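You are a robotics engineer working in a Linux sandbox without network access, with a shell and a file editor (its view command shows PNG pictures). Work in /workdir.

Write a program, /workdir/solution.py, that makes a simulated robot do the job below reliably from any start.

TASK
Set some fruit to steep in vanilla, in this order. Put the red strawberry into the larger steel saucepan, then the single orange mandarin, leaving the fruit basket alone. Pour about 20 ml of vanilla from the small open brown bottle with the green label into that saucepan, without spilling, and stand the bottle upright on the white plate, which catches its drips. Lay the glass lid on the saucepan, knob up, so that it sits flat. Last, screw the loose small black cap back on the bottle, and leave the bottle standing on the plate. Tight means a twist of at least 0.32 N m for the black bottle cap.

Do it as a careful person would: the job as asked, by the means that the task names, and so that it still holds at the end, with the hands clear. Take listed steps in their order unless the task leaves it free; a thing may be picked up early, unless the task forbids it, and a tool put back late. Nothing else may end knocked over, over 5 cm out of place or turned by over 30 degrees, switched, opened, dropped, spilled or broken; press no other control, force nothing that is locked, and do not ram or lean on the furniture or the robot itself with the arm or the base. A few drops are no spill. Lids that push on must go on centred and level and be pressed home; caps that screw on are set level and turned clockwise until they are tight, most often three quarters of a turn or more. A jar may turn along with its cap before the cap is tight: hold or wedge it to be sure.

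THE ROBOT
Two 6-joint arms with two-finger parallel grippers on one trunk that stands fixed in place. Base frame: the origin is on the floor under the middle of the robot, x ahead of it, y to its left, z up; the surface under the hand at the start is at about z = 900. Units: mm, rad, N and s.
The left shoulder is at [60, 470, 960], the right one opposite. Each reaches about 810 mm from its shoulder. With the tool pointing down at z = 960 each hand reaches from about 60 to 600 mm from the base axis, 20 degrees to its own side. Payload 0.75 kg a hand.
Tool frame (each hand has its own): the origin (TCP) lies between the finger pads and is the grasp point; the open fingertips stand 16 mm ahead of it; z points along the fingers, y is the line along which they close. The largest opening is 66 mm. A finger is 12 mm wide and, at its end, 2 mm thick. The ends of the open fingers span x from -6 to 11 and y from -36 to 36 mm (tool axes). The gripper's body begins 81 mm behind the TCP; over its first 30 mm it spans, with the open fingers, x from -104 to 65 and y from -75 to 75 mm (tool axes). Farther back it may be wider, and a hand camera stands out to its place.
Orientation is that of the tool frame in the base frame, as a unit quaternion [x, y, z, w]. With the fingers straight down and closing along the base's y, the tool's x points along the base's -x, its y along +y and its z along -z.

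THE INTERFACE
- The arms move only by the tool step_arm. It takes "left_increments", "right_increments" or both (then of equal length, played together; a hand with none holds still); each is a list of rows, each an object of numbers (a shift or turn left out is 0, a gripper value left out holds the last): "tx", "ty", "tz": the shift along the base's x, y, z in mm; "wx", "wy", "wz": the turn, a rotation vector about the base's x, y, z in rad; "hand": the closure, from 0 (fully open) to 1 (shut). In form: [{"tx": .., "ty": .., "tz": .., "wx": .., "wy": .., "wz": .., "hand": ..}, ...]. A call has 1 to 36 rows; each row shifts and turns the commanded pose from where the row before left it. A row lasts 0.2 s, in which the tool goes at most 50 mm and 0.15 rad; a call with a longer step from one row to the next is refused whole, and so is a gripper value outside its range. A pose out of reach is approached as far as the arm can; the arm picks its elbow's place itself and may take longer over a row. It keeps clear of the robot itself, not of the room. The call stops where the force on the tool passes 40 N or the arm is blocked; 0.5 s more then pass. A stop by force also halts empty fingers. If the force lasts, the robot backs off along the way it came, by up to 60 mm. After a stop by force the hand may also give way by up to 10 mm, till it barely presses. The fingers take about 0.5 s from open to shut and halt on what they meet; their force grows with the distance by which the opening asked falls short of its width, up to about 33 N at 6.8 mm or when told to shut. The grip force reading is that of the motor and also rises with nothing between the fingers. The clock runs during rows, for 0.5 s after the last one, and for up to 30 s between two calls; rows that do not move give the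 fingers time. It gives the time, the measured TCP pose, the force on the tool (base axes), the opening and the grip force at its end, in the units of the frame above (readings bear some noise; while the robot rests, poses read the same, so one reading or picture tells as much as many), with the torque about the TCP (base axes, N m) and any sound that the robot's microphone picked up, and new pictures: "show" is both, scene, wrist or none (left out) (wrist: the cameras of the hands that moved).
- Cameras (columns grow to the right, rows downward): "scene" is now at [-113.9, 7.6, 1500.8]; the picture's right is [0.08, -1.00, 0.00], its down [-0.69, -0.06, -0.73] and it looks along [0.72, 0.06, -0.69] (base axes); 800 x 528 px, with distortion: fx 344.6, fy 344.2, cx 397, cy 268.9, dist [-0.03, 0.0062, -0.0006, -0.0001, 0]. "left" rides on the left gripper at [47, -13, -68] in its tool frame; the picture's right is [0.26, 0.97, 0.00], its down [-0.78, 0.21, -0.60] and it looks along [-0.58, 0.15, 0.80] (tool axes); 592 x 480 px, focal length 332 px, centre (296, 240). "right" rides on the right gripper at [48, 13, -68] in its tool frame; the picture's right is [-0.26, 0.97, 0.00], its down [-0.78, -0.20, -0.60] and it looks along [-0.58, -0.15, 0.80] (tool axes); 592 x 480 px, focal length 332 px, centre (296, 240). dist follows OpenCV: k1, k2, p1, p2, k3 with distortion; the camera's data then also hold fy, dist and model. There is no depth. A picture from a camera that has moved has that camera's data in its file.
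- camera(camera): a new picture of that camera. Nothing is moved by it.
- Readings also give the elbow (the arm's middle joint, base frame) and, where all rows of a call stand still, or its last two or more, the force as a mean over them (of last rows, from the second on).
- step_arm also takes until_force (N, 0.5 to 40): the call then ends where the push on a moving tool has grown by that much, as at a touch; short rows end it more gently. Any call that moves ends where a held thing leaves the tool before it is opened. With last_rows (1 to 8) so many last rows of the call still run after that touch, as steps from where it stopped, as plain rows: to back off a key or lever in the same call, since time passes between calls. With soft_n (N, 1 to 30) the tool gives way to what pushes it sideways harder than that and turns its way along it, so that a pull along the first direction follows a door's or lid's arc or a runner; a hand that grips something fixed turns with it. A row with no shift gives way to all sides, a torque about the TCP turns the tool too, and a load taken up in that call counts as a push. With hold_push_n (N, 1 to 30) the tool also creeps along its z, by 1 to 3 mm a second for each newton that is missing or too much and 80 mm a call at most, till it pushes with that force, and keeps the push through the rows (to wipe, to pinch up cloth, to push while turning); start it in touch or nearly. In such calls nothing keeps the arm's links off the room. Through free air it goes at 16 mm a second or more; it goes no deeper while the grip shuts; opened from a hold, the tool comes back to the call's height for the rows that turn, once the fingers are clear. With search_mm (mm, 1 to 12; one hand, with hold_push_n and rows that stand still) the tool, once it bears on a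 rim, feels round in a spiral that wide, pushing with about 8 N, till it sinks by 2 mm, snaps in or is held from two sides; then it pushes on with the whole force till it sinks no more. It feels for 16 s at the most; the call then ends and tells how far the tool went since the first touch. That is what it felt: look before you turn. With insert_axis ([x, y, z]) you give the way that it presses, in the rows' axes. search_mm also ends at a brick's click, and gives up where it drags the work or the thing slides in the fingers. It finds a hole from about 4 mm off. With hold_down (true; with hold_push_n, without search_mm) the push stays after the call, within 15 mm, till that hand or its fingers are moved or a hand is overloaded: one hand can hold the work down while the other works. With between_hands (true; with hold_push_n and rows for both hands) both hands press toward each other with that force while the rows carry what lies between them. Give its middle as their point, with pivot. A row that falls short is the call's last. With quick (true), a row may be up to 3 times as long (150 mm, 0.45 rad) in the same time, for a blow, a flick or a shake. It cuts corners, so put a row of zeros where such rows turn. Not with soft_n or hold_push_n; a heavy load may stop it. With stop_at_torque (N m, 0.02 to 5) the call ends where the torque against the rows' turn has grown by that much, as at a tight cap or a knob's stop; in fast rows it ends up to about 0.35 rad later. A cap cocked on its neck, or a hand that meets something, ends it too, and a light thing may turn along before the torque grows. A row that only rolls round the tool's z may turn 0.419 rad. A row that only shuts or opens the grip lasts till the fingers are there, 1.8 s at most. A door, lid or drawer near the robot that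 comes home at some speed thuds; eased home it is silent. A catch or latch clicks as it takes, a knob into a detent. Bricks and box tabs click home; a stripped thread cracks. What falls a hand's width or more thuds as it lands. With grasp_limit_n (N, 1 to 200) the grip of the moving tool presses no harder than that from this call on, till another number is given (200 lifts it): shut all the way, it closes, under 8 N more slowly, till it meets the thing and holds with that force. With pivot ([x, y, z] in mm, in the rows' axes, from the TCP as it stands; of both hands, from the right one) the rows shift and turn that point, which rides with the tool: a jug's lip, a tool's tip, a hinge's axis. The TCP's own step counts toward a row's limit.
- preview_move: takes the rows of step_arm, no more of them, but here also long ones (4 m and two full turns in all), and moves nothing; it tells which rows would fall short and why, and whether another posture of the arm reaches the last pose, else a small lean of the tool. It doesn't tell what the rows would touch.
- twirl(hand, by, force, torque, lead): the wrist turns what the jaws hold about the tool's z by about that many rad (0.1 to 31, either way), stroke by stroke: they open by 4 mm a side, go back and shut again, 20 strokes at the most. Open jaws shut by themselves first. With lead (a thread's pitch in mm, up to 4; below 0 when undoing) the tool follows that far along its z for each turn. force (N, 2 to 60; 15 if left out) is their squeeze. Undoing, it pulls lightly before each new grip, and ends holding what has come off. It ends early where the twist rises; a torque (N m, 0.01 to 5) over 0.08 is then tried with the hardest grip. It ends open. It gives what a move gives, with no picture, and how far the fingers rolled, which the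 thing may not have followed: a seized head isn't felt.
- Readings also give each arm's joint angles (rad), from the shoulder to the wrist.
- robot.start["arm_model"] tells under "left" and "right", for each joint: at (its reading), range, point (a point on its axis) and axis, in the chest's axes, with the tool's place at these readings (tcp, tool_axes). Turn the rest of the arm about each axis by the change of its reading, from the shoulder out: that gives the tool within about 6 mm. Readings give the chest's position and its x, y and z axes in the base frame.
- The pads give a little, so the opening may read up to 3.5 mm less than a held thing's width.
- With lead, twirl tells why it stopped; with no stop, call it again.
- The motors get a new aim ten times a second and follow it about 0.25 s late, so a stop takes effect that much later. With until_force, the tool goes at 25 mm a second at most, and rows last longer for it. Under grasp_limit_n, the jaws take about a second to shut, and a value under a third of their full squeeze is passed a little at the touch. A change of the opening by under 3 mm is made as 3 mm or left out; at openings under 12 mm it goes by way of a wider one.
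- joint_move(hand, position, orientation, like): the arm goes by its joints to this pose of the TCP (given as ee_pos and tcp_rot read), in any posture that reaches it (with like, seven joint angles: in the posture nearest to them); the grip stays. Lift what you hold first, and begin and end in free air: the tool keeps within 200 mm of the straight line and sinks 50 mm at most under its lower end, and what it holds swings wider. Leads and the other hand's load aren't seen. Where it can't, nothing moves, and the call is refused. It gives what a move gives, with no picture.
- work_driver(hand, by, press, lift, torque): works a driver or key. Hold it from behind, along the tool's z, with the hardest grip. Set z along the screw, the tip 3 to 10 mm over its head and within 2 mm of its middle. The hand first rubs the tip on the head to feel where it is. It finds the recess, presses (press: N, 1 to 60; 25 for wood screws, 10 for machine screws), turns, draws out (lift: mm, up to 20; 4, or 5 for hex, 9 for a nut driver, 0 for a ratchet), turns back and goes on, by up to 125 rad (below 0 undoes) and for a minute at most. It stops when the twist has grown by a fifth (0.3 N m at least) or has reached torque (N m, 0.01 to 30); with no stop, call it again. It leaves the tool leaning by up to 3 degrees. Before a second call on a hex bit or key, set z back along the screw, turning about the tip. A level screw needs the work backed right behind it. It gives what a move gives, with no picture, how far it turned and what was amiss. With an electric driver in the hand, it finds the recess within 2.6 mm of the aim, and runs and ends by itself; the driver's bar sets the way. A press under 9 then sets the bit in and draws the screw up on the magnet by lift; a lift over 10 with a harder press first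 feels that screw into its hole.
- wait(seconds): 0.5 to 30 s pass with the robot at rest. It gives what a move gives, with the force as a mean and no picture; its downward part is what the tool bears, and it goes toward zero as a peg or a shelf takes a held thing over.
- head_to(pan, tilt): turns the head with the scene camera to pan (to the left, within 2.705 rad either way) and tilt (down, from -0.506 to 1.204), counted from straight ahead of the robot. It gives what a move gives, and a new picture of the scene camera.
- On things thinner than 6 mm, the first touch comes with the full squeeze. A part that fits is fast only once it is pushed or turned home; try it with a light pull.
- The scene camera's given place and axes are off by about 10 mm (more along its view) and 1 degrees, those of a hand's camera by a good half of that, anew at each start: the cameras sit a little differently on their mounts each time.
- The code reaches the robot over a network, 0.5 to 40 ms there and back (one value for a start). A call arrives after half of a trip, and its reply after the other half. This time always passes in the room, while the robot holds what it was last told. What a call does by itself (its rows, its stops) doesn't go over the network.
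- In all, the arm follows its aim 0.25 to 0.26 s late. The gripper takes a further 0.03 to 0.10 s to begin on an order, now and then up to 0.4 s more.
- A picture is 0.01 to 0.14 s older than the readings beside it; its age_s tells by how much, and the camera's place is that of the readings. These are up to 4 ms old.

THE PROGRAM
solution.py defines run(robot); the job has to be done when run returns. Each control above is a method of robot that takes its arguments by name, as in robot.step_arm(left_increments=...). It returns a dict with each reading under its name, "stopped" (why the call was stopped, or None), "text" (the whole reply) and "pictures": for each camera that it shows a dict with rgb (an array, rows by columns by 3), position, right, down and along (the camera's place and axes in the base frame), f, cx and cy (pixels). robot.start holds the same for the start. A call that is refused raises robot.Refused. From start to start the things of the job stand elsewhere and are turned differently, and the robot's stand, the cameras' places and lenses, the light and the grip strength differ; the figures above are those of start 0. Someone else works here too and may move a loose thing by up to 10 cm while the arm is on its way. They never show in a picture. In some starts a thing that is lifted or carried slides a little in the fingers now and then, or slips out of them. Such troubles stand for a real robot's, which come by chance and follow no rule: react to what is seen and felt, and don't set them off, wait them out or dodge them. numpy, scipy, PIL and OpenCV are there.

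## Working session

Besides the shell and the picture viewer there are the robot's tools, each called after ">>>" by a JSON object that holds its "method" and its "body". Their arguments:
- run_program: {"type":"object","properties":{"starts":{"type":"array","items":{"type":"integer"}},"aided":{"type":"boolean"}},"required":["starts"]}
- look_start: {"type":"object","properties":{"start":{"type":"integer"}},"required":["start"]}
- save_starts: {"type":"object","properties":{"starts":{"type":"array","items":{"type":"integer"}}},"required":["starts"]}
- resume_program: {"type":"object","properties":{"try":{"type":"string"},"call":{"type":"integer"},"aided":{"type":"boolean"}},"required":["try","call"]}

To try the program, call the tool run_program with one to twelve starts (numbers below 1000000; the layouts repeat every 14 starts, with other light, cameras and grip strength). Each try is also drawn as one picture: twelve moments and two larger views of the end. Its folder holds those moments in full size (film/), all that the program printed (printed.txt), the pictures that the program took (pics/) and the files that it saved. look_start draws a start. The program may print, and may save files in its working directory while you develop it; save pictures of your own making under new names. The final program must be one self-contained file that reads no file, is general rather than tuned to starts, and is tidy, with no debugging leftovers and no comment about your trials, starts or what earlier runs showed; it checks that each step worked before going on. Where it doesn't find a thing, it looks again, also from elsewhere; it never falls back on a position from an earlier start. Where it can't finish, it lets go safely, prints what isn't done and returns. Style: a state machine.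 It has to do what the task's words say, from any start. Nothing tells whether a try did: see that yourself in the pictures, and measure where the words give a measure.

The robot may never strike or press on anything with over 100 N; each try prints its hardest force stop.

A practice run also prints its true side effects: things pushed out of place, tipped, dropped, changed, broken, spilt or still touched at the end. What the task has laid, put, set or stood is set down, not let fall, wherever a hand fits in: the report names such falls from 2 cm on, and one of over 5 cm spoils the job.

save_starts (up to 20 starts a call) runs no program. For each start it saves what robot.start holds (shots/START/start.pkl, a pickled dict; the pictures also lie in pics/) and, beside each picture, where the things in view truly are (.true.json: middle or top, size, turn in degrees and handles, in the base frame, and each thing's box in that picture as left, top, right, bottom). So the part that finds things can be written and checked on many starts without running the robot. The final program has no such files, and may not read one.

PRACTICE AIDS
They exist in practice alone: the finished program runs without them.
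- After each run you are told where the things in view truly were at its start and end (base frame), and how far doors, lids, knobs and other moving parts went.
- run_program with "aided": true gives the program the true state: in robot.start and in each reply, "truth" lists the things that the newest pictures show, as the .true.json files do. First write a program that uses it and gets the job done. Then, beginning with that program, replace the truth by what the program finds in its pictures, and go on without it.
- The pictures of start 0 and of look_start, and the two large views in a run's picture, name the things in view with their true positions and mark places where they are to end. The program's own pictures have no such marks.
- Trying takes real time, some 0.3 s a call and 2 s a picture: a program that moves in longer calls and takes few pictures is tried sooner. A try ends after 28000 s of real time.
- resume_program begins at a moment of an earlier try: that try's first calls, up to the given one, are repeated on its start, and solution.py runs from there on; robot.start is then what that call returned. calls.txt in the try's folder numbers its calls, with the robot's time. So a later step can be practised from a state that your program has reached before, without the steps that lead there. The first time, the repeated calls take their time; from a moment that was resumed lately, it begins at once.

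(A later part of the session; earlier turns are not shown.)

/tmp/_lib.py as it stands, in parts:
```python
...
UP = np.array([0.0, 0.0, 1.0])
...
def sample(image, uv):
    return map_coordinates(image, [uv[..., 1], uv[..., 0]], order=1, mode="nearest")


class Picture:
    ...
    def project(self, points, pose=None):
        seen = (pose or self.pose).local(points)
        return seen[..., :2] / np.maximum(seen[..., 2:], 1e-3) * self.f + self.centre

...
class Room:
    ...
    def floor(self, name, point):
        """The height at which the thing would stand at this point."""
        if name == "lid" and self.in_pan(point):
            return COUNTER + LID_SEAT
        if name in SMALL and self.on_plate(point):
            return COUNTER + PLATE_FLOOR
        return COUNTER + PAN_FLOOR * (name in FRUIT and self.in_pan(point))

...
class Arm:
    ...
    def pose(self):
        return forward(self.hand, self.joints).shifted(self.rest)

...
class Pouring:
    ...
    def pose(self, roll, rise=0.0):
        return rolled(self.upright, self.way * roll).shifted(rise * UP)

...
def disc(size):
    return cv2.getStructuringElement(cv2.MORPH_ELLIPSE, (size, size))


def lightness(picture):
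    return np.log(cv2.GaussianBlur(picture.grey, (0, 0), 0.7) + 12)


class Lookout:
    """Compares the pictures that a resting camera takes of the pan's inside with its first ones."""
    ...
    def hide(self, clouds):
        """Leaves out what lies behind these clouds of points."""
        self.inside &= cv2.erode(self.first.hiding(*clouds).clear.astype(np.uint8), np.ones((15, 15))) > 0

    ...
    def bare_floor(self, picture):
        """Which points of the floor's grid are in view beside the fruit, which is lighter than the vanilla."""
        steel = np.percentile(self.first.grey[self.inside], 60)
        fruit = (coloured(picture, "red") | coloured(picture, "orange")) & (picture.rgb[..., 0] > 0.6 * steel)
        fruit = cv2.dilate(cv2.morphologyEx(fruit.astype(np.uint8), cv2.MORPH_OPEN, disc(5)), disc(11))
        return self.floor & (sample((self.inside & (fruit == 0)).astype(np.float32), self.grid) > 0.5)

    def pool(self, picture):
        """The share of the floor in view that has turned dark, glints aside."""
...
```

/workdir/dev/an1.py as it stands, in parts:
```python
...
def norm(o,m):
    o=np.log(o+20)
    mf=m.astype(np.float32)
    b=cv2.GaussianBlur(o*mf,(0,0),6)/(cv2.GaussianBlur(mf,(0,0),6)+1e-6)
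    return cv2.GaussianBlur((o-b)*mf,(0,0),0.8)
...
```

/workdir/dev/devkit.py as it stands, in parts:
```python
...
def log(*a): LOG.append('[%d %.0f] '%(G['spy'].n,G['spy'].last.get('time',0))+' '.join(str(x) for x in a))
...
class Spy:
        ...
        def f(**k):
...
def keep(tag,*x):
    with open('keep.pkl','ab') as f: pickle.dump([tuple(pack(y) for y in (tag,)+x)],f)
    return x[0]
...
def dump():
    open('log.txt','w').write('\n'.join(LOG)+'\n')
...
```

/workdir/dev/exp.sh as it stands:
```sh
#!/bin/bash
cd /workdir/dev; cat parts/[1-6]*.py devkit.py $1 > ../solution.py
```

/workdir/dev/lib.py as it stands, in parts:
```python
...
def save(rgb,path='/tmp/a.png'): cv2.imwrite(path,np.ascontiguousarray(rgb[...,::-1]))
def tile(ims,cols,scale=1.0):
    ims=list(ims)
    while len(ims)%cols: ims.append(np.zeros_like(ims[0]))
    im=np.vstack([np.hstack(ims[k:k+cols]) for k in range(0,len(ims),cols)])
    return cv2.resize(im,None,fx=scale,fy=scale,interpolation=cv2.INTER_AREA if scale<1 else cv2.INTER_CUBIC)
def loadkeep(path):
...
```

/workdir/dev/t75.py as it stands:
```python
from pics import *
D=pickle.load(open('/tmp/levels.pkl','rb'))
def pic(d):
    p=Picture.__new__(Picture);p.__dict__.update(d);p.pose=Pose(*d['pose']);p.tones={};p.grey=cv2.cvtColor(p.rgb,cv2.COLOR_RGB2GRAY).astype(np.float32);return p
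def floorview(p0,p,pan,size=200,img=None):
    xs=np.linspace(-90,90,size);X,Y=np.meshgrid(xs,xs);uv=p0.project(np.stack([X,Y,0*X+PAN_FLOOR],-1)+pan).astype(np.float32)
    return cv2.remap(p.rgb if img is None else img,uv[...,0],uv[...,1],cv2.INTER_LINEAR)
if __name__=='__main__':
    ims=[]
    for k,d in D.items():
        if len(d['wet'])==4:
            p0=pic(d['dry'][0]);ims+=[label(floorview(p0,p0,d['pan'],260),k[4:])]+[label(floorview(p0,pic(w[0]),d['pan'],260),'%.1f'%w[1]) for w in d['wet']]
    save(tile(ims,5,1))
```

```bash
cd /workdir/dev; ./exp.sh e31.py; for s in 41 42 44 45 46 47 50 52; do echo "== $s"; grep -E "level|pouring tilt" ../runs/055_start$s/log.txt | awk '/level/{print; next} {printf "%s/%s/%s ", $5,$7,$9}' | tail -c 900; echo; done; grep -n -B12 -A6 "held thing" ../runs/055_start42/log.txt | cut -c1-200 | head -50
```

```text
== 41
76.8/0/0.00 77.3/0/0.00 77.3/0/0.00 77.7/0/0.00 77.8/1/0.00 78.1/1/0.00 78.6/3/0.00 78.7/0/0.00 79.3/0/0.00 79.3/0/0.00 79.7/0/0.00 79.7/0/0.00 80.2/0/0.00 80.8/0/0.00 80.8/0/0.00 81.2/0/0.00 81.6/0/0.00 81.7/0/0.00 82.4/0/0.00 82.4/0/0.00 82.7/0/0.00 83.2/0/0.00 83.2/0/0.00 83.7/0/0.00 84.0/0/0.00 84.2/0/0.00 84.7/0/0.00 84.8/0/0.00 85.3/18/0.00 85.3/267/0.00 87.2/225/0.07 87.2/189/0.04 87.2/179/0.04 87.3/190/0.04 87.3/179/0.04 [231 310]   level 87.27617710632902 85.30284440478597 12.74206757955286
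88.1/762/0.08 88.1/816/0.36 88.1/863/0.39 88.1/950/0.56 88.1/947/0.44 [244 320]   level 88.07052512278678 85.30284440478597 19.02045810545488
88.4/724/0.89 88.4/894/0.86 88.3/902/0.80 88.3/595/0.87 88.3/1054/0.74 [255 327]   level 88.2813033667219 85.30284440478597 27.0

== 42
76.6/4/0.00 76.9/0/0.00 77.4/4/0.00 77.8/2/0.00 78.2/0/0.00 78.6/1/0.00 79.2/0/0.00 79.2/1/0.00 79.2/0/0.00 79.8/0/0.00 80.4/0/0.00 80.3/5/0.00 80.8/5/0.00 81.2/2/0.00 81.1/0/0.00 81.8/4/0.00 82.0/1/0.00 82.6/0/0.00 82.6/0/0.00 83.1/0/0.00 83.5/0/0.00 83.5/0/0.00 83.9/0/0.00 84.2/1/0.00 85.1/1/0.00 85.1/0/0.00 85.2/0/0.00 85.4/0/0.00 85.9/0/0.00 86.1/0/0.00 86.5/0/0.00 87.1/0/0.00 87.1/0/0.00 87.3/0/0.00 87.7/199/0.01 90.1/1237/0.21 90.2/1578/0.24 90.2/1538/0.14 90.2/1227/0.38 90.2/1364/0.38 [239 315]   level 90.16055182947218 87.70365834154902 17.822496756440493
90.7/1269/0.56 90.7/1463/0.64 90.7/891/0.77 90.6/821/0.65 90.6/698/0.51 [252 325]   level 90.61574036184969 87.70365834154902 22.65587969458869

== 44
76.6/0/0.00 77.0/0/0.00 77.2/0/0.00 77.4/0/0.01 78.0/0/0.00 78.2/3/0.00 78.4/0/0.00 78.9/0/0.00 79.0/0/0.00 79.4/0/0.00 79.7/0/0.00 79.8/2/0.00 80.4/0/0.00 80.8/0/0.00 80.9/0/0.02 80.9/0/0.00 81.6/2/0.00 81.7/2/0.00 82.0/0/0.00 82.0/2/0.01 82.5/2/0.00 83.0/2/0.00 83.0/0/0.00 83.5/3/0.00 83.9/3/0.00 84.0/2/0.00 84.4/2/0.00 84.4/0/0.01 84.9/5/0.02 85.5/6/0.01 85.6/11/0.02 86.1/73/0.00 86.1/231/0.03 88.0/450/0.50 88.0/509/0.62 88.0/659/0.51 88.0/544/0.37 88.1/491/0.50 [203 264]   level 88.05956434837329 86.06259177161536 20.656445134195028

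== 45
77.0/0/0.00 77.0/0/0.00 77.4/0/0.00 77.8/0/0.00 78.0/1/0.00 78.4/0/0.00 78.6/0/0.00 78.8/1/0.00 79.2/6/0.00 79.9/1/0.00 80.1/1/0.00 80.4/1/0.00 80.7/1/0.00 80.9/1/0.00 81.6/2/0.00 81.8/2/0.00 82.1/2/0.00 82.2/0/0.00 82.8/0/0.00 82.9/100/0.00 83.5/239/0.00 85.3/623/0.03 85.3/795/0.06 85.3/935/0.10 85.3/888/0.09 85.3/701/0.09 [231 322]   level 85.33923978257342 82.92755227362738 13.683884916251873
86.2/1137/0.25 86.3/1026/0.20 86.3/1293/0.13 86.3/1138/0.24 86.3/1041/0.13 [243 331]   level 86.30784739690199 82.92755227362738 16.382531949179853
87.1/754/0.42 87.1/1260/0.41 87.1/1280/0.34 87.1/1128/0.42 87.1/1285/0.58 [254 339]   level 87.0927837487652 82.92755227362738 19.783533485405904

== 46
77.2/0/0.00 77.5/0/0.00 77.8/0/0.00 78.0/1/0.00 78.2/4/0.00 78.9/0/0.00 79.2/3/0.00 79.8/1/0.00 80.2/0/0.00 80.1/0/0.00 80.4/3/0.00 80.9/0/0.00 81.3/3/0.00 81.6/1/0.00 81.9/0/0.00 82.4/0/0.00 82.4/0/0.00 83.0/0/0.00 83.4/1/0.00 83.6/1/0.00 84.2/5/0.00 84.2/3/0.00 84.7/83/0.00 85.2/109/0.00 85.2/149/0.00 85.6/206/0.01 87.0/945/0.10 87.0/916/0.07 87.0/1110/0.05 87.0/983/0.20 87.0/708/0.07 [223 305]   level 86.95557368212354 85.19959143180236 14.59388468403258
87.9/1442/0.30 87.9/1769/0.36 87.9/1186/0.50 87.9/1308/0.51 87.9/1049/0.54 [235 314]   level 87.92745729783135 85.19959143180236 19.911139824780065

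== 47
76.9/0/0.00 77.1/0/0.00 77.7/0/0.00 77.9/0/0.00 78.4/0/0.00 78.6/0/0.00 79.2/0/0.00 79.4/0/0.00 79.6/1/0.00 80.1/0/0.00 80.3/0/0.00 80.3/0/0.00 81.1/0/0.00 81.4/0/0.00 81.9/1/0.00 82.0/1/0.00 82.5/32/0.00 82.7/173/0.00 84.8/594/0.04 84.8/736/0.05 84.8/447/0.08 84.8/959/0.09 84.8/1034/0.26 [210 300]   level 84.80686797826993 82.74955895465969 14.763760417343127
86.1/801/0.32 86.1/481/0.31 86.1/1172/0.23 86.1/1189/0.52 86.1/1261/0.37 [224 310]   level 86.1194325565971 82.74955895465969 18.807978066080356
86.3/780/0.59 86.3/1481/0.67 86.3/967/0.61 86.3/1347/0.42 86.3/1057/0.51 [236 319]   level 86.25178626194688 82.74955895465969 21.458306553385817

== 50
.1/0/0.01 78.6/4/0.00 78.8/4/0.00 79.0/3/0.00 79.5/4/0.00 79.7/3/0.00 80.2/1/0.00 80.4/0/0.00 80.7/0/0.00 80.7/0/0.00 81.2/0/0.00 82.1/0/0.00 82.0/1/0.00 82.2/0/0.00 82.5/1/0.00 83.1/3/0.00 83.5/8/0.00 83.8/4/0.00 84.0/0/0.00 84.0/0/0.00 84.3/0/0.00 84.7/1/0.00 85.1/8/0.00 85.4/12/0.00 85.7/33/0.00 86.0/23/0.00 86.3/212/0.01 88.3/572/0.25 88.4/545/0.39 88.4/585/0.32 88.4/466/0.36 88.4/467/0.36 [251 351]   level 88.36037826771965 86.25322430688273 18.670224660597913
88.6/605/0.26 88.6/956/0.36 88.6/986/0.30 88.6/977/0.42 88.6/1172/0.51 [263 359]   level 88.63933354547228 86.25322430688273 19.07399307342446
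88.9/948/0.36 88.9/437/0.34 88.9/543/0.37 88.9/683/0.33 88.9/710/0.41 [274 367]   level 88.8911973824277 86.25322430688273 18.96605893569838
89.5/1031/0.34 89.5/952/0.44 89.5/1641/0.35 89.5/942/0.63 89.5/1782/0.37 [286 375]   level 89.51354889110009 86.25322430688273 19.723830806810966

== 52
77.2/1/0.00 77.2/0/0.00 77.6/1/0.00 78.2/5/0.00 78.3/5/0.00 78.9/6/0.00 78.9/7/0.00 79.3/6/0.00 80.0/7/0.00 80.2/6/0.00 80.7/7/0.00 80.7/6/0.00 80.9/1/0.00 81.4/2/0.00 81.8/2/0.00 82.3/0/0.00 82.3/2/0.00 83.0/0/0.00 83.2/0/0.00 83.8/53/0.00 84.1/175/0.00 85.7/846/0.12 85.7/609/0.29 85.7/798/0.31 85.7/1139/0.16 85.8/1042/0.20 [214 300]   level 85.80597547852855 83.81048914728295 16.823210933248532
86.2/622/0.50 86.2/648/0.50 86.3/383/0.55 86.3/617/0.45 86.3/783/0.46 [225 308]   level 86.27107476270267 83.81048914728295 20.55623496291644

92-[77 137]   settled right [ 1.1 -0.1  1.5] [ 0.2 -0.2 -0.1] 1
93-[78 139]   lowered strawberry [-1.5  0.9  1.2] [-0.   0.1  0.1]
94-[81 142]   align strawberry True [0.5 2.7 0. ] [0. 0. 0.] 1.05 1.00 ([412.0, 6.0, 928.0], 0)
95-[81 142] STATE take_fruit rss 226 183
96-[84 150]     fit strawberry [410.5   5.1 906. ] [410.3   5.5 906. ] 0.92 1.00
97-[84 150]   sight strawberry [410.3   5.5 906. ] truth ([412.0, 6.0, 928.0], 0) [1010]
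98-[87 153]   align strawberry True [ 0.9 -1.7  0. ] [0. 0. 0.] 0.73 1.00 ([412.0, 6.0, 928.0], 0)
99-[88 154]   settled left [ 1.6 -0.4 -3.6] [0.1 0.6 0.1] 0
100-[90 156]   align strawberry False [ 0.9 -1.2  0. ] [0. 0. 0.] 0.61 1.00 ([412.0, 6.0, 928.0], 0)
101-[91 157]   settled left [ 0.1 -0.2 -0.1] [ 0.8  0.  -0.1] 1
102-[92 162]   took strawberry left w33.0 tilt 24 [-1.4  0.4 -0.1] [ 1.1  0.1 -0.2]
103-[94 164] STATE lower_fruit rss 226 183
104:[96 167] STOP stopped in row 9 (left hand): the held thing left the tool; the commanded pose is now the measu spans [505, 547]
105-[96 167] heard: thud
106:[96 167] TROUBLE lower_fruit the left arm was stopped: stopped in row 9 (left hand): the held thing left the tool; the commanded pose is now the measured one
107-[96 167] STATE recover rss 226 183
108-[99 172] STATE take_fruit rss 226 183
109-[101 178]   sight strawberry [607.4  43.3 904. ] truth ([609.0, 48.0, 921.0], 99) [1748]
110-[101 178] STATE take_fruit rss 226 183
111-[103 184]     fit mandarin [561.6 231.5 900. ] [562.2 232.1 900. ] 1.06 0.71
112-[103 184]   sight mandarin [562.2 232.1 900. ] truth ([563.0, 234.0, 923.0], 0) [1389]
```

>>> {"method": "run_program", "body": {"starts": [41,42,44,45,46,47,50,52], "aided": true}}

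```text
start 41: the program ran to its end; ended at 31 s after 10 calls; force stops 0; side effects: vanilla bottle tipped; spilled 64 ml or g; vanilla bottle is still touched; something was spilt; picture: runs/056_start41/film.png
truly, at the start (base frame, mm): strawberry middle [369.0, -250.0, 922.0], turned 127.0 degrees; saucepan middle [693.0, 80.0, 949.0], turned 0.0 degrees; mandarin middle [569.0, 277.0, 923.0], turned 92.0 degrees; vanilla extract bottle middle [414.0, -123.0, 962.0], turned 6.0 degrees; side plate middle [393.0, 65.0, 910.0], turned -175.0 degrees; saucepan lid middle [414.0, 305.0, 929.0], turned -179.0 degrees; black bottle cap middle [341.0, 60.0, 914.0], turned -175.0 degrees; ramekin middle [650.0, -360.0, 923.0], turned -90.0 degrees
truly, at the end (base frame, mm): strawberry middle [369.0, -250.0, 922.0], turned 127.0 degrees; saucepan middle [693.0, 80.0, 949.0], turned 0.0 degrees; mandarin middle [569.0, 277.0, 923.0], turned 92.0 degrees; vanilla extract bottle middle [414.0, -675.0, 1030.0], turned -164.0 degrees; side plate middle [393.0, 65.0, 910.0], turned -175.0 degrees; saucepan lid middle [414.0, 305.0, 929.0], turned -179.0 degrees; tea towel middle [520.0, -878.0, 903.0], its own corners [[345.0, -776.0, 901.0], [348.0, -781.0, 903.0], [354.0, -779.0, 904.0], [359.0, -779.0, 906.0]], 26% lying open; black bottle cap middle [341.0, 60.0, 914.0], turned -175.0 degrees; ramekin middle [650.0, -360.0, 923.0], turned -90.0 degrees; kitchen scale tare button middle [744.0, -955.0, 919.0], slid to -0.0 (shut 0.0, open 2.0)
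truly, parts that move: kitchen scale tare button slides from 0 (shut) to 2 (open) mm: -0 at the start, -0 to -0 on the way, -0 at the end
dumped at [ 443.4 -626.1 1011.9] tilt 116 w 48
sim 31 s, real 48 s

start 42: the program ran to its end; ended at 31 s after 11 calls; force stops 0; side effects: vanilla bottle tipped; spilled 58 ml or g; vanilla bottle is still touched; something was spilt; picture: runs/056_start42/film.png
truly, at the start (base frame, mm): strawberry middle [351.0, -232.0, 922.0], turned 55.0 degrees; saucepan middle [693.0, 30.0, 949.0], turned 0.0 degrees; mandarin middle [563.0, 234.0, 923.0], turned -156.0 degrees; vanilla extract bottle middle [431.0, -210.0, 962.0], turned -119.0 degrees; side plate middle [395.0, -10.0, 910.0], turned -90.0 degrees; saucepan lid middle [401.0, 246.0, 929.0], turned -12.0 degrees; silicone spatula middle [430.0, 500.0, 906.0], turned -90.0 degrees; black bottle cap middle [395.0, -62.0, 914.0], turned -90.0 degrees
truly, at the end (base frame, mm): strawberry middle [351.0, -232.0, 922.0], turned 55.0 degrees; saucepan middle [693.0, 30.0, 949.0], turned 0.0 degrees; mandarin middle [563.0, 234.0, 923.0], turned -156.0 degrees; vanilla extract bottle middle [422.0, -661.0, 1040.0], turned -59.0 degrees; side plate middle [395.0, -10.0, 910.0], turned -90.0 degrees; saucepan lid middle [401.0, 246.0, 929.0], turned -12.0 degrees; tea towel middle [520.0, -928.0, 903.0], its own corners [[345.0, -826.0, 901.0], [347.0, -831.0, 903.0], [354.0, -829.0, 904.0], [359.0, -829.0, 906.0]], 26% lying open; silicone spatula middle [430.0, 500.0, 906.0], turned -90.0 degrees; ramekin middle [650.0, -410.0, 923.0], turned -90.0 degrees
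dumped at [ 466.1 -627.4 1005.7] tilt 116 w 46
sim 31 s, real 48 s

start 44: the program ran to its end; ended at 31 s after 10 calls; force stops 0; side effects: vanilla bottle tipped; spilled 59 ml or g; vanilla bottle is still touched; something was spilt; picture: runs/056_start44/film.png
truly, at the start (base frame, mm): strawberry middle [374.0, 39.0, 922.0], turned -143.0 degrees; saucepan middle [693.0, 230.0, 949.0], turned 0.0 degrees; mandarin middle [556.0, 432.0, 923.0], turned -91.0 degrees; vanilla extract bottle middle [485.0, -83.0, 962.0], turned 14.0 degrees; side plate middle [395.0, 190.0, 910.0], turned -90.0 degrees; saucepan lid middle [420.0, 400.0, 929.0], turned -90.0 degrees; black bottle cap middle [395.0, 138.0, 914.0], turned -90.0 degrees; tea towel middle [520.0, -728.0, 903.0], its own corners [[345.0, -626.0, 901.0], [348.0, -631.0, 903.0], [354.0, -629.0, 904.0], [359.0, -629.0, 906.0]], 26% lying open
truly, at the end (base frame, mm): strawberry middle [374.0, 39.0, 922.0], turned -143.0 degrees; saucepan middle [693.0, 230.0, 949.0], turned 0.0 degrees; mandarin middle [556.0, 432.0, 923.0], turned -91.0 degrees; vanilla extract bottle middle [414.0, -666.0, 1045.0], turned -141.0 degrees; side plate middle [395.0, 190.0, 910.0], turned -90.0 degrees; saucepan lid middle [420.0, 400.0, 929.0], turned -90.0 degrees; tea towel middle [520.0, -728.0, 903.0], its own corners [[345.0, -626.0, 901.0], [348.0, -631.0, 903.0], [354.0, -629.0, 904.0], [359.0, -629.0, 906.0]], 26% lying open; black bottle cap middle [395.0, 138.0, 914.0], turned -90.0 degrees; kitchen scale middle [830.0, -750.0, 909.0], turned -90.0 degrees
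truly, parts that move: dial turns from 0 (shut) to 355 (open) degrees: 0 at the start, 0 to 0 on the way, 0 at the end; kitchen scale tare button slides from 0 (shut) to 2 (open) mm: -0 at the start, -0 to -0 on the way, -0 at the end
dumped at [ 425.2 -613.7 1017.2] tilt 116 w 47
sim 31 s, real 49 s

start 45: the program ran to its end; ended at 30 s after 10 calls; force stops 0; side effects: vanilla bottle tipped; spilled 75 ml or g; vanilla bottle is still touched; something was spilt; picture: runs/056_start45/film.png
truly, at the start (base frame, mm): strawberry middle [320.0, -243.0, 922.0], turned -131.0 degrees; saucepan middle [693.0, 30.0, 949.0], turned 0.0 degrees; mandarin middle [566.0, 181.0, 923.0], turned 89.0 degrees; vanilla extract bottle middle [500.0, -159.0, 962.0], turned 170.0 degrees; side plate middle [395.0, -10.0, 910.0], turned -90.0 degrees; saucepan lid middle [371.0, 237.0, 929.0], turned 81.0 degrees; silicone spatula middle [430.0, 500.0, 906.0], turned -90.0 degrees; black bottle cap middle [395.0, -62.0, 914.0], turned -90.0 degrees
truly, at the end (base frame, mm): strawberry middle [320.0, -243.0, 922.0], turned -131.0 degrees; saucepan middle [693.0, 30.0, 949.0], turned 0.0 degrees; mandarin middle [566.0, 181.0, 923.0], turned 89.0 degrees; vanilla extract bottle middle [415.0, -675.0, 1042.0], turned 60.0 degrees; side plate middle [395.0, -10.0, 910.0], turned -90.0 degrees; saucepan lid middle [371.0, 237.0, 929.0], turned 81.0 degrees; tea towel middle [520.0, -928.0, 903.0], its own corners [[345.0, -826.0, 901.0], [347.0, -831.0, 903.0], [354.0, -829.0, 904.0], [359.0, -829.0, 906.0]], 26% lying open; silicone spatula middle [430.0, 500.0, 906.0], turned -90.0 degrees; ramekin middle [650.0, -410.0, 923.0], turned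 -90.0 degrees
truly, parts that move: dial turns from 0 (shut) to 355 (open) degrees: 0 at the start, 0 to 0 on the way, 0 at the end
dumped at [ 435.4 -621.8 1012.6] tilt 115 w 47
sim 30 s, real 52 s

start 46: the program ran to its end; ended at 32 s after 11 calls; force stops 0; side effects: vanilla bottle tipped; spilled 63 ml or g; vanilla bottle is still touched; something was spilt; picture: runs/056_start46/film.png
truly, at the start (base frame, mm): strawberry middle [427.0, -158.0, 922.0], turned -178.0 degrees; saucepan middle [693.0, 30.0, 949.0], turned 0.0 degrees; mandarin middle [580.0, 200.0, 923.0], turned -90.0 degrees; vanilla extract bottle middle [509.0, -198.0, 962.0], turned -155.0 degrees; side plate middle [395.0, -10.0, 910.0], turned -90.0 degrees; saucepan lid middle [441.0, 251.0, 929.0], turned 87.0 degrees; silicone spatula middle [430.0, 500.0, 906.0], turned -90.0 degrees; ramekin middle [650.0, -410.0, 923.0], turned -90.0 degrees; hob power key middle [644.0, 505.0, 903.0], slid to -0.0 (shut 0.0, open 2.0); hob plus key middle [644.0, 542.0, 903.0], slid to -0.0 (shut 0.0, open 2.0); hob minus key middle [644.0, 570.0, 903.0], slid to -0.0 (shut 0.0, open 2.0)
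truly, at the end (base frame, mm): strawberry middle [427.0, -158.0, 922.0], turned -178.0 degrees; saucepan middle [693.0, 30.0, 949.0], turned 0.0 degrees; mandarin middle [580.0, 200.0, 923.0], turned -90.0 degrees; vanilla extract bottle middle [414.0, -667.0, 1032.0], turned -16.0 degrees; side plate middle [395.0, -10.0, 910.0], turned -90.0 degrees; saucepan lid middle [441.0, 251.0, 929.0], turned 87.0 degrees; silicone spatula middle [430.0, 500.0, 906.0], turned -90.0 degrees; tea towel middle [520.0, -928.0, 903.0], its own corners [[345.0, -826.0, 901.0], [348.0, -831.0, 903.0], [354.0, -829.0, 904.0], [359.0, -829.0, 906.0]], 26% lying open; ramekin middle [650.0, -410.0, 923.0], turned -90.0 degrees; hob power key middle [644.0, 505.0, 903.0], slid to -0.0 (shut 0.0, open 2.0); hob plus key middle [644.0, 542.0, 903.0], slid to -0.0 (shut 0.0, open 2.0); hob minus key middle [644.0, 570.0, 903.0], slid to -0.0 (shut 0.0, open 2.0)
truly, parts that move: hob power key slides from 0 (shut) to 2 (open) mm: -0 at the start, -0 to -0 on the way, -0 at the end; hob plus key slides from 0 (shut) to 2 (open) mm: -0 at the start, -0 to -0 on the way, -0 at the end; hob minus key slides from 0 (shut) to 2 (open) mm: -0 at the start, -0 to -0 on the way, -0 at the end; dial turns from 0 (shut) to 355 (open) degrees: 0 at the start, 0 to 0 on the way, 0 at the end; kitchen scale tare button slides from 0 (shut) to 2 (open) mm: -0 at the start, -0 to -0 on the way, -0 at the end
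dumped at [ 443.2 -625.3 1014.4] tilt 116 w 47
sim 32 s, real 51 s

start 47: the program ran to its end; ended at 32 s after 11 calls; force stops 0; side effects: vanilla bottle tipped; spilled 75 ml or g; vanilla bottle is still touched; something was spilt; picture: runs/056_start47/film.png
truly, at the start (base frame, mm): strawberry middle [297.0, -224.0, 922.0], turned -14.0 degrees; saucepan middle [693.0, 30.0, 949.0], turned 0.0 degrees; mandarin middle [563.0, 228.0, 923.0], turned -78.0 degrees; vanilla extract bottle middle [460.0, -255.0, 962.0], turned -167.0 degrees; side plate middle [373.0, -12.0, 910.0], turned 4.0 degrees; saucepan lid middle [383.0, 231.0, 929.0], turned 80.0 degrees; silicone spatula middle [430.0, 500.0, 906.0], turned -90.0 degrees; ramekin middle [650.0, -410.0, 923.0], turned -90.0 degrees; hob power key middle [644.0, 505.0, 903.0], slid to -0.0 (shut 0.0, open 2.0); hob plus key middle [644.0, 542.0, 903.0], slid to -0.0 (shut 0.0, open 2.0); hob minus key middle [644.0, 570.0, 903.0], slid to -0.0 (shut 0.0, open 2.0); back right ring key middle [644.0, 607.0, 903.0], slid to -0.0 (shut 0.0, open 2.0)
truly, at the end (base frame, mm): strawberry middle [297.0, -224.0, 922.0], turned -14.0 degrees; saucepan middle [693.0, 30.0, 949.0], turned 0.0 degrees; mandarin middle [563.0, 228.0, 923.0], turned -78.0 degrees; vanilla extract bottle middle [455.0, -369.0, 1043.0], turned 37.0 degrees; side plate middle [373.0, -12.0, 910.0], turned 4.0 degrees; saucepan lid middle [383.0, 231.0, 929.0], turned 80.0 degrees; ramekin middle [650.0, -410.0, 923.0], turned -90.0 degrees; silicone spatula middle [430.0, 500.0, 906.0], turned -90.0 degrees; whisk middle [730.0, -290.0, 927.0], turned 3.0 degrees; teaspoon middle [680.0,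 -200.0, 907.0], turned -4.0 degrees; ramekin middle [780.0, -420.0, 923.0], turned -90.0 degrees; black bottle cap middle [425.0, -8.0, 914.0], turned 4.0 degrees; spoon middle [690.0, -135.0, 909.0], turned 2.0 degrees; hob power key middle [644.0, 505.0, 903.0], slid to -0.0 (shut 0.0, open 2.0); hob plus key middle [644.0, 542.0, 903.0], slid to -0.0 (shut 0.0, open 2.0); hob minus key middle [644.0, 570.0, 903.0], slid to -0.0 (shut 0.0, open 2.0)
truly, parts that move: hob power key slides from 0 (shut) to 2 (open) mm: -0 at the start, -0 to -0 on the way, -0 at the end; hob plus key slides from 0 (shut) to 2 (open) mm: -0 at the start, -0 to -0 on the way, -0 at the end; hob minus key slides from 0 (shut) to 2 (open) mm: -0 at the start, -0 to -0 on the way, -0 at the end; back right ring key slides from 0 (shut) to 2 (open) mm: -0 at the start, -0 to -0 on the way, -0 at the end; dial turns from 0 (shut) to 355 (open) degrees: 0 at the start, 0 to 0 on the way, 0 at the end
dumped at [ 489.4 -417.1 1013.7] tilt 116 w 47
sim 32 s, real 51 s

start 50: the program ran to its end; ended at 29 s after 10 calls; force stops 0; side effects: vanilla bottle tipped; spilled 63 ml or g; vanilla bottle is still touched; something was spilt; picture: runs/056_start50/film.png
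truly, at the start (base frame, mm): strawberry middle [424.0, -285.0, 922.0], turned -128.0 degrees; saucepan middle [693.0, -20.0, 949.0], turned 0.0 degrees; mandarin middle [569.0, 125.0, 923.0], turned 4.0 degrees; vanilla extract bottle middle [541.0, -335.0, 962.0], turned 170.0 degrees; side plate middle [373.0, -114.0, 910.0], turned 18.0 degrees; saucepan lid middle [390.0, 205.0, 929.0], turned 176.0 degrees; silicone spatula middle [430.0, 450.0, 906.0], turned -90.0 degrees; black bottle cap middle [422.0, -98.0, 914.0], turned 18.0 degrees
truly, at the end (base frame, mm): strawberry middle [424.0, -285.0, 922.0], turned -128.0 degrees; saucepan middle [693.0, -20.0, 949.0], turned 0.0 degrees; mandarin middle [569.0, 125.0, 923.0], turned 4.0 degrees; vanilla extract bottle middle [415.0, -672.0, 1036.0], turned 3.0 degrees; side plate middle [373.0, -114.0, 910.0], turned 18.0 degrees; saucepan lid middle [390.0, 205.0, 929.0], turned 176.0 degrees; silicone spatula middle [430.0, 450.0, 906.0], turned -90.0 degrees; tea towel middle [520.0, -978.0, 903.0], its own corners [[345.0, -876.0, 901.0], [348.0, -881.0, 903.0], [354.0, -879.0, 904.0], [359.0, -879.0, 906.0]], 26% lying open; ramekin middle [650.0, -460.0, 923.0], turned -90.0 degrees
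truly, parts that move: dial turns from 0 (shut) to 355 (open) degrees: 0 at the start, 0 to 0 on the way, 0 at the end
dumped at [ 445.6 -626.1 1011.3] tilt 116 w 48
sim 29 s, real 49 s

start 52: the program ran to its end; ended at 32 s after 12 calls; force stops 0; side effects: vanilla bottle tipped; spilled 73 ml or g; vanilla bottle is still touched; something was spilt; picture: runs/056_start52/film.png
truly, at the start (base frame, mm): strawberry middle [452.0, -222.0, 922.0], turned 25.0 degrees; saucepan middle [693.0, 30.0, 949.0], turned 0.0 degrees; mandarin middle [560.0, 188.0, 923.0], turned 16.0 degrees; vanilla extract bottle middle [529.0, -199.0, 962.0], turned 172.0 degrees; side plate middle [395.0, -10.0, 910.0], turned -90.0 degrees; saucepan lid middle [365.0, 228.0, 929.0], turned 87.0 degrees; silicone spatula middle [430.0, 500.0, 906.0], turned -90.0 degrees; black bottle cap middle [395.0, -62.0, 914.0], turned -90.0 degrees
truly, at the end (base frame, mm): strawberry middle [452.0, -222.0, 922.0], turned 25.0 degrees; saucepan middle [693.0, 30.0, 949.0], turned 0.0 degrees; mandarin middle [560.0, 188.0, 923.0], turned 16.0 degrees; vanilla extract bottle middle [416.0, -693.0, 1049.0], turned 31.0 degrees; side plate middle [395.0, -10.0, 910.0], turned -90.0 degrees; saucepan lid middle [365.0, 228.0, 929.0], turned 87.0 degrees; tea towel middle [520.0, -928.0, 903.0], its own corners [[345.0, -826.0, 901.0], [347.0, -831.0, 903.0], [354.0, -829.0, 904.0], [359.0, -829.0, 906.0]], 26% lying open; silicone spatula middle [430.0, 500.0, 906.0], turned -90.0 degrees; ramekin middle [650.0, -410.0, 923.0], turned -90.0 degrees
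truly, parts that move: dial turns from 0 (shut) to 355 (open) degrees: 0 at the start, 0 to 0 on the way, 0 at the end
dumped at [ 429.4 -621.4 1014.8] tilt 116 w 47
sim 32 s, real 51 s
```

```bash
cd /workdir/dev; cat v.py; cat lib.py; cat t77.py
```

```text
from lib import *
import sys
def draw(p,outline,pose,im=None,col=(255,0,255),gamma=0.6):
    if im is None: im=(255*(p.rgb/255.)**gamma).astype(np.uint8)
    for n,pts,_,_ in outline(pose.local(p.pose.p)):
        for q in p.project(pose.place(pts)):
            if np.all(np.abs(q)<2000): cv2.circle(im,tuple(int(round(v)) for v in q),1,col,-1)
    return im
def show(k):
    p=k[1]
    if k[0]=='sight' and k[3] is not None: im=draw(p,KINDS[k[2]].outline,Pose(k[3]))
    elif k[0]=='fit': im=draw(p,mouth_outline if k[2]=='mouth' else capped_outline if k[2]=='capped' else KINDS[k[2]].outline,k[3])
    elif k[0]=='hold': p=copy.copy(p);p.pose=k[3];im=draw(p,KINDS[k[2]].outline,k[4])
    else: im=(255*(p.rgb/255.)**0.6).astype(np.uint8)
    im=cv2.resize(im,(592,480));cv2.putText(im,'%s %s'%(k[0],k[-1] if isinstance(k[-1],int) else ''),(5,20),0,0.7,(255,255,0),2);return im
if __name__=='__main__':
    ims=[]
    for a in sys.argv[3:]:
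        run,ns=a.split(':');K=loadkeep(glob.glob('/workdir/runs/%s*/keep.pkl'%run)[0])
        for n in ns.split(','):
            ims+=[show(k) for k in K if (k[0]==n if n.isalpha() else isinstance(k[-1],int) and k[-1]==int(n))][:(9 if n.isalpha() else 1)]
    save(tile(ims,int(sys.argv[1]),float(sys.argv[2])))
import glob,pickle,time,os
_src=''.join(open(f).read() for f in sorted(glob.glob('/workdir/dev/parts/*.py')))
open('/tmp/_lib.py','w').write(_src)
exec(compile(_src,'/tmp/_lib.py','exec'))
def note(*a): pass
np.set_printoptions(precision=2,suppress=True,linewidth=200)
def save(rgb,path='/tmp/a.png'): cv2.imwrite(path,np.ascontiguousarray(rgb[...,::-1]))
def tile(ims,cols,scale=1.0):
    ims=list(ims)
    while len(ims)%cols: ims.append(np.zeros_like(ims[0]))
    im=np.vstack([np.hstack(ims[k:k+cols]) for k in range(0,len(ims),cols)])
    return cv2.resize(im,None,fx=scale,fy=scale,interpolation=cv2.INTER_AREA if scale<1 else cv2.INTER_CUBIC)
def loadkeep(path):
    out=[];f=open(path,'rb');rows=[]
    while f.peek(1): rows+=pickle.load(f)
    for k in rows:
        row=[]
        for x in k:
            if isinstance(x,dict) and 'rgb' in x and 'pose' in x:
                p=Picture.__new__(Picture);p.__dict__.update(x);p.pose=Pose(*x['pose']);p.tones={};p.grey=cv2.cvtColor(p.rgb,cv2.COLOR_RGB2GRAY).astype(np.float32);p.clear=np.unpackbits(x['clear'])[:p.grey.size].reshape(p.grey.shape)>0;x=p
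            elif isinstance(x,tuple) and len(x)==2 and getattr(x[1],'shape',0)==(3,3): x=Pose(*x)
            row.append(x)
        out.append(row)
    return out
TN={'pan':'saucepan','plate':'side plate','lid':'saucepan lid','strawberry':'strawberry','mandarin':'mandarin','bottle':'vanilla extract bottle','cap':'black bottle cap'}
def overlay(p,outline,pose,r,size=260,z=25,img=None,gamma=0.7):
    c=pose.place([0,0,z]);uv=p.project(c);k=size/2/(r*p.f/max(p.pose.local(c)[2],30))
    M=np.array([[k,0,size/2-k*uv[0]],[0,k,size/2-k*uv[1]]])
    im=cv2.warpAffine(p.rgb if img is None else img,M,(size,size),flags=cv2.INTER_CUBIC);im=(255*(im/255.)**gamma).astype(np.uint8)
    for n,pts,_,_ in outline(pose.local(p.pose.p)):
        for q in p.project(pose.place(pts))*k+M[:,2]:
            if np.all(np.abs(q)<2000): cv2.circle(im,tuple(int(round(v)) for v in q),1,(255,0,255),-1)
    return im
def tonergb(p,n): return np.repeat(np.clip(tone(p,n)*100+60,0,255).astype(np.uint8)[...,None],3,2)
from t75 import *
for k,d in D.items():
    L=Lookout([pic(x) for x in d['dry']],d['pan']);L.hide(d['wet'][0][2])
    st=[pic(w[0]) for w in d['steps'][-7:]];w=[pic(w[0]) for w in d['wet']]
    print(k,'specks',[int(L.specks(p)) for p in st+w],'pool',np.array([L.pool(p) for p in st[-2:]+w]))
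```

```bash
cd /workdir/dev; cat > t78.py <<'E'
from lib import *
import sys
ims=[]
for s in sys.argv[1:]:
    K=loadkeep('/workdir/runs/055_start%s/keep.pkl'%s)
    dry=[k for k in K if k[0]=='dry'];P=[k for k in K if k[0]=='pour']
    pan=dry[0][2];f=dry[0][1]
    uv=f.project(pan+40*UP);r=int(130*f.f/np.linalg.norm(f.pose.p-pan))
    def crop(p):
        M=np.array([[150/r,0,150-150/r*uv[0]],[0,150/r,150-150/r*uv[1]]]);im=cv2.warpAffine(p.rgb,M,(300,300),flags=cv2.INTER_CUBIC)
        return (255*(im/255.)**0.7).astype(np.uint8)
    ims+=[crop(f)]+[crop(k[1]) for k in P[-4:]]
save(tile(ims,5,1))
E
python t78.py 44 52 46 50
```

```text
(no output)
```

View /tmp/a.png

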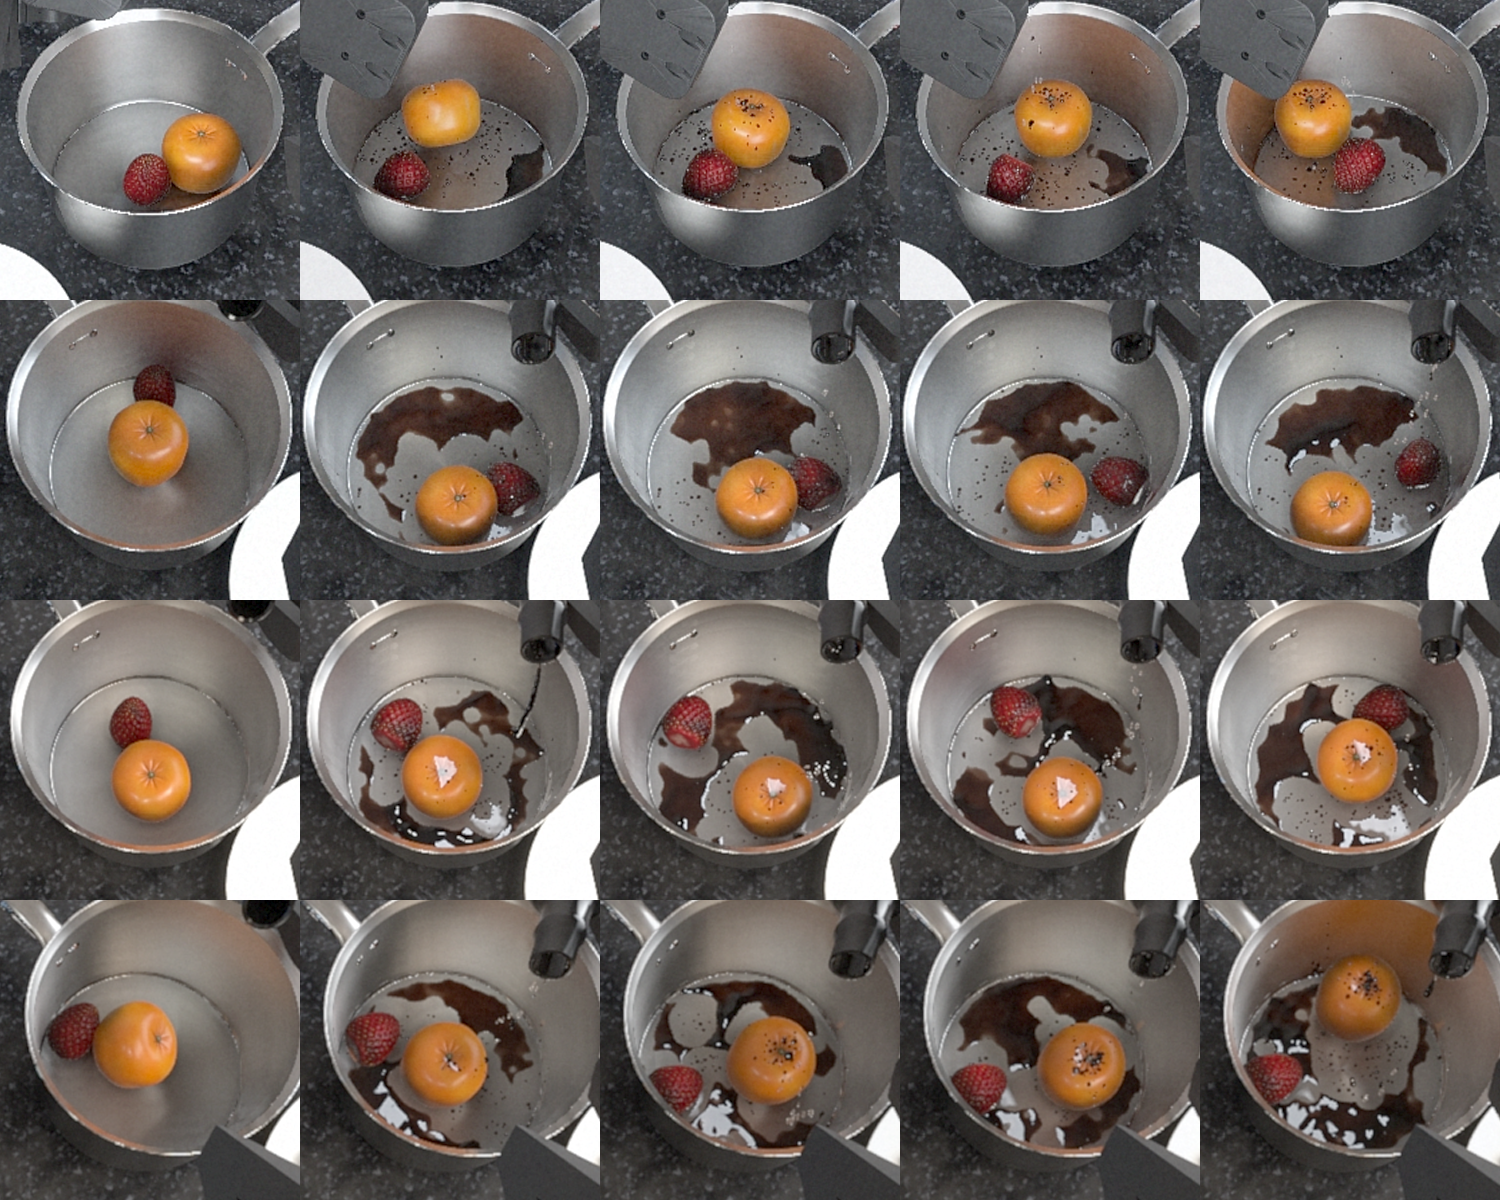

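```bash
cd /workdir/dev; cat > t79.py <<'E'
from lib import *
import sys
ims=[]
for s in sys.argv[1:]:
    K=loadkeep('/workdir/runs/055_start%s/keep.pkl'%s)
    dry=[k for k in K if k[0]=='dry'];P=[k for k in K if k[0]=='pour']
    L=Lookout([k[1] for k in dry],dry[0][2])
    for k in P: L.hide(k[3])
    self=L
    print(s,'cam',dry[0][1].pose.p-dry[0][2],'floor',L.floor.sum(),L.bare_floor(L.first).sum())
    def top(p):
        g=L.grid.astype(np.float32);im=cv2.remap(p.rgb,g[...,0],g[...,1],cv2.INTER_LINEAR);im=(255*(im/255.)**0.7).astype(np.uint8);im[~L.floor]//=3;return im
    row=[top(L.first)];row2=[np.repeat(L.bare_floor(L.first)[...,None].astype(np.uint8)*255,3,2)]
    for k in P[-5:]:
        picture=k[1]
        def spread(values):
            return cv2.GaussianBlur(values, (0, 0), 2) + 1e-3 * cv2.GaussianBlur(values, (0, 0), 12)
        was_bare = self.bare_floor(self.first).astype(float)
        dryl = spread(was_bare * sample(lightness(self.first), self.grid)) / (spread(was_bare) + 1e-12)
        gain = sample(lightness(picture), self.grid) - dryl
        dark = cv2.morphologyEx((gain < -0.47).astype(np.uint8), cv2.MORPH_OPEN, disc(3))
        counted = self.bare_floor(picture) & (gain < 0.35)
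        im=np.repeat(np.clip(160+gain*120,0,255).astype(np.uint8)[...,None],3,2);im[(dark>0)&counted,0]=255;im[~counted,2]=255;im[~L.floor]=0
        row.append(top(picture));row2.append(im);print(counted.sum(),dark[counted].sum(),end=' | ')
    print();ims+=row+row2
save(tile(ims,6,2))
E
python t79.py 44 52
```

```text
44 cam [-140.13 -186.21  334.79] floor 4705 1954
1873 929 | 2240 1390 | 1479 756 | 1787 658 | 1891 946 | 
52 cam [-113.17   89.12  340.93] floor 6827 4173
4190 2085 | 4504 2242 | 4338 2378 | 4062 1832 | 4737 2198 | 
```

View /tmp/a.png

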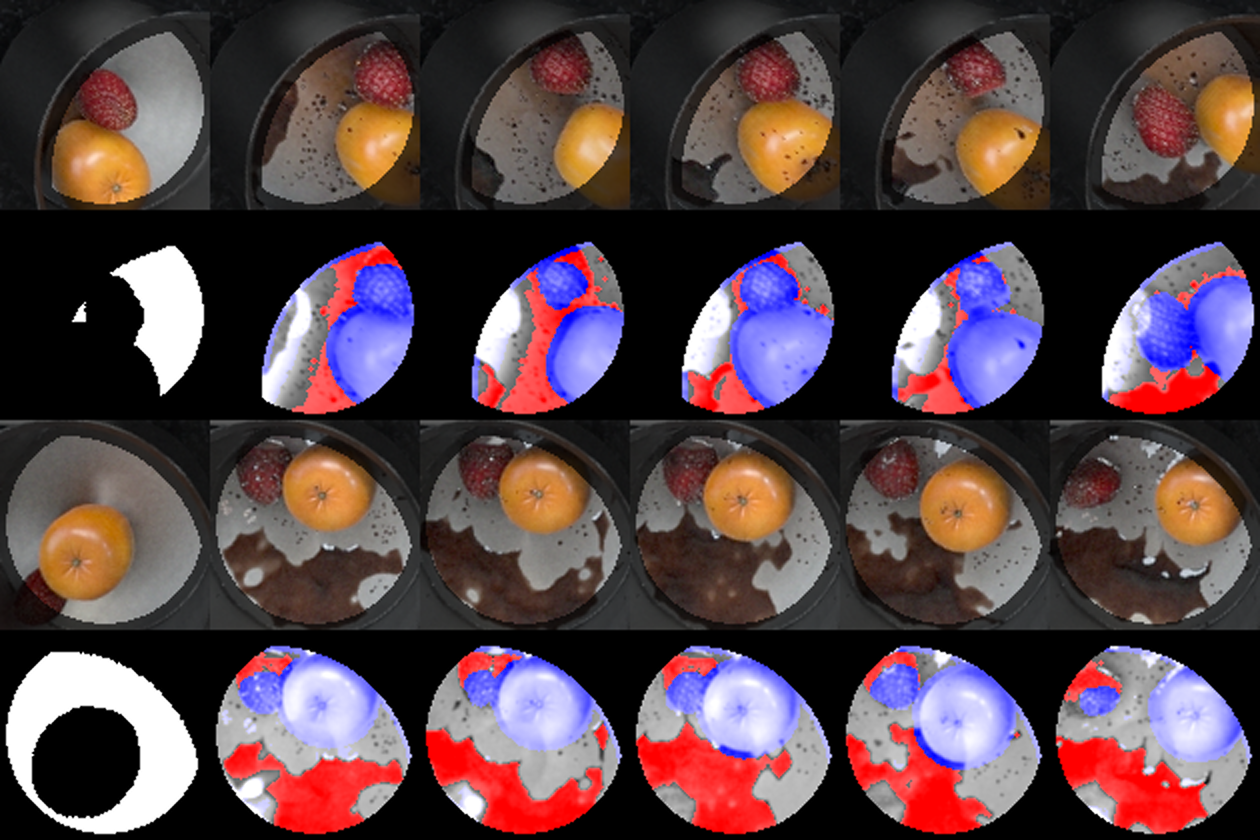

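```bash
cd /workdir/dev; cat t75.py; cat > t80.py <<'E'
from lib import *
import sys
from t75 import D,pic
def sets():
    for s in '41 42 44 45 46 47 50 52'.split():
        K=loadkeep('/workdir/runs/055_start%s/keep.pkl'%s)
        dry=[k for k in K if k[0]=='dry'];P=[k for k in K if k[0]=='pour']
        L=Lookout([k[1] for k in dry],dry[0][2])
        for k in P: L.hide(k[3])
        n=5*open('/workdir/runs/055_start%s/log.txt'%s).read().count('  level ')
        yield s,L,[k[1] for k in P[-n:]],[k[1] for k in P[-n-6:-n-3]]
    for k,d in D.items():
        L=Lookout([pic(x) for x in d['dry']],d['pan']);L.hide(d['wet'][0][2])
        yield str(k),L,[pic(w[0]) for w in d['wet']],[pic(w[0]) for w in d['steps'][-7:-4]]
out=[]
for s,L,W,Dr in sets():
    def g(p):
        gr=L.grid.astype(np.float32);return dict(rgb=cv2.remap(p.rgb,gr[...,0],gr[...,1],cv2.INTER_LINEAR),l=sample(lightness(p),L.grid),bare=L.bare_floor(p),old=L.pool(p))
    out.append((s,L.floor,g(L.first),[g(p) for p in W],[g(p) for p in Dr]));print(s,len(W))
pickle.dump(out,open('/tmp/floors.pkl','wb'))
E
python t80.py
```

```text
from pics import *
D=pickle.load(open('/tmp/levels.pkl','rb'))
def pic(d):
    p=Picture.__new__(Picture);p.__dict__.update(d);p.pose=Pose(*d['pose']);p.tones={};p.grey=cv2.cvtColor(p.rgb,cv2.COLOR_RGB2GRAY).astype(np.float32);return p
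def floorview(p0,p,pan,size=200,img=None):
    xs=np.linspace(-90,90,size);X,Y=np.meshgrid(xs,xs);uv=p0.project(np.stack([X,Y,0*X+PAN_FLOOR],-1)+pan).astype(np.float32)
    return cv2.remap(p.rgb if img is None else img,uv[...,0],uv[...,1],cv2.INTER_LINEAR)
if __name__=='__main__':
    ims=[]
    for k,d in D.items():
        if len(d['wet'])==4:
            p0=pic(d['dry'][0]);ims+=[label(floorview(p0,p0,d['pan'],260),k[4:])]+[label(floorview(p0,pic(w[0]),d['pan'],260),'%.1f'%w[1]) for w in d['wet']]
    save(tile(ims,5,1))
41 15
42 10
44 5
45 15
46 10
47 15
50 20
52 10
036_start0 1
036_start7 1
036_start8 1
036_start9 1
038_start10 4
038_start12 4
038_start3 4
038_start31 4
038_start8 4
042_start17 1
042_start24 1
042_start25 1
042_start26 1
045_start17 1
045_start27 1
045_start30 1
045_start32 1
048_start28 1
048_start33 1
048_start34 1
048_start36 1
049_start29 2
049_start35 2
049_start37 2
049_start38 2
049_start39 2
049_start40 2
050_start100 2
050_start101 2
050_start102 2
050_start103 2
050_start104 2
050_start105 2
050_start106 2
050_start107 2
050_start108 2
050_start109 2
```

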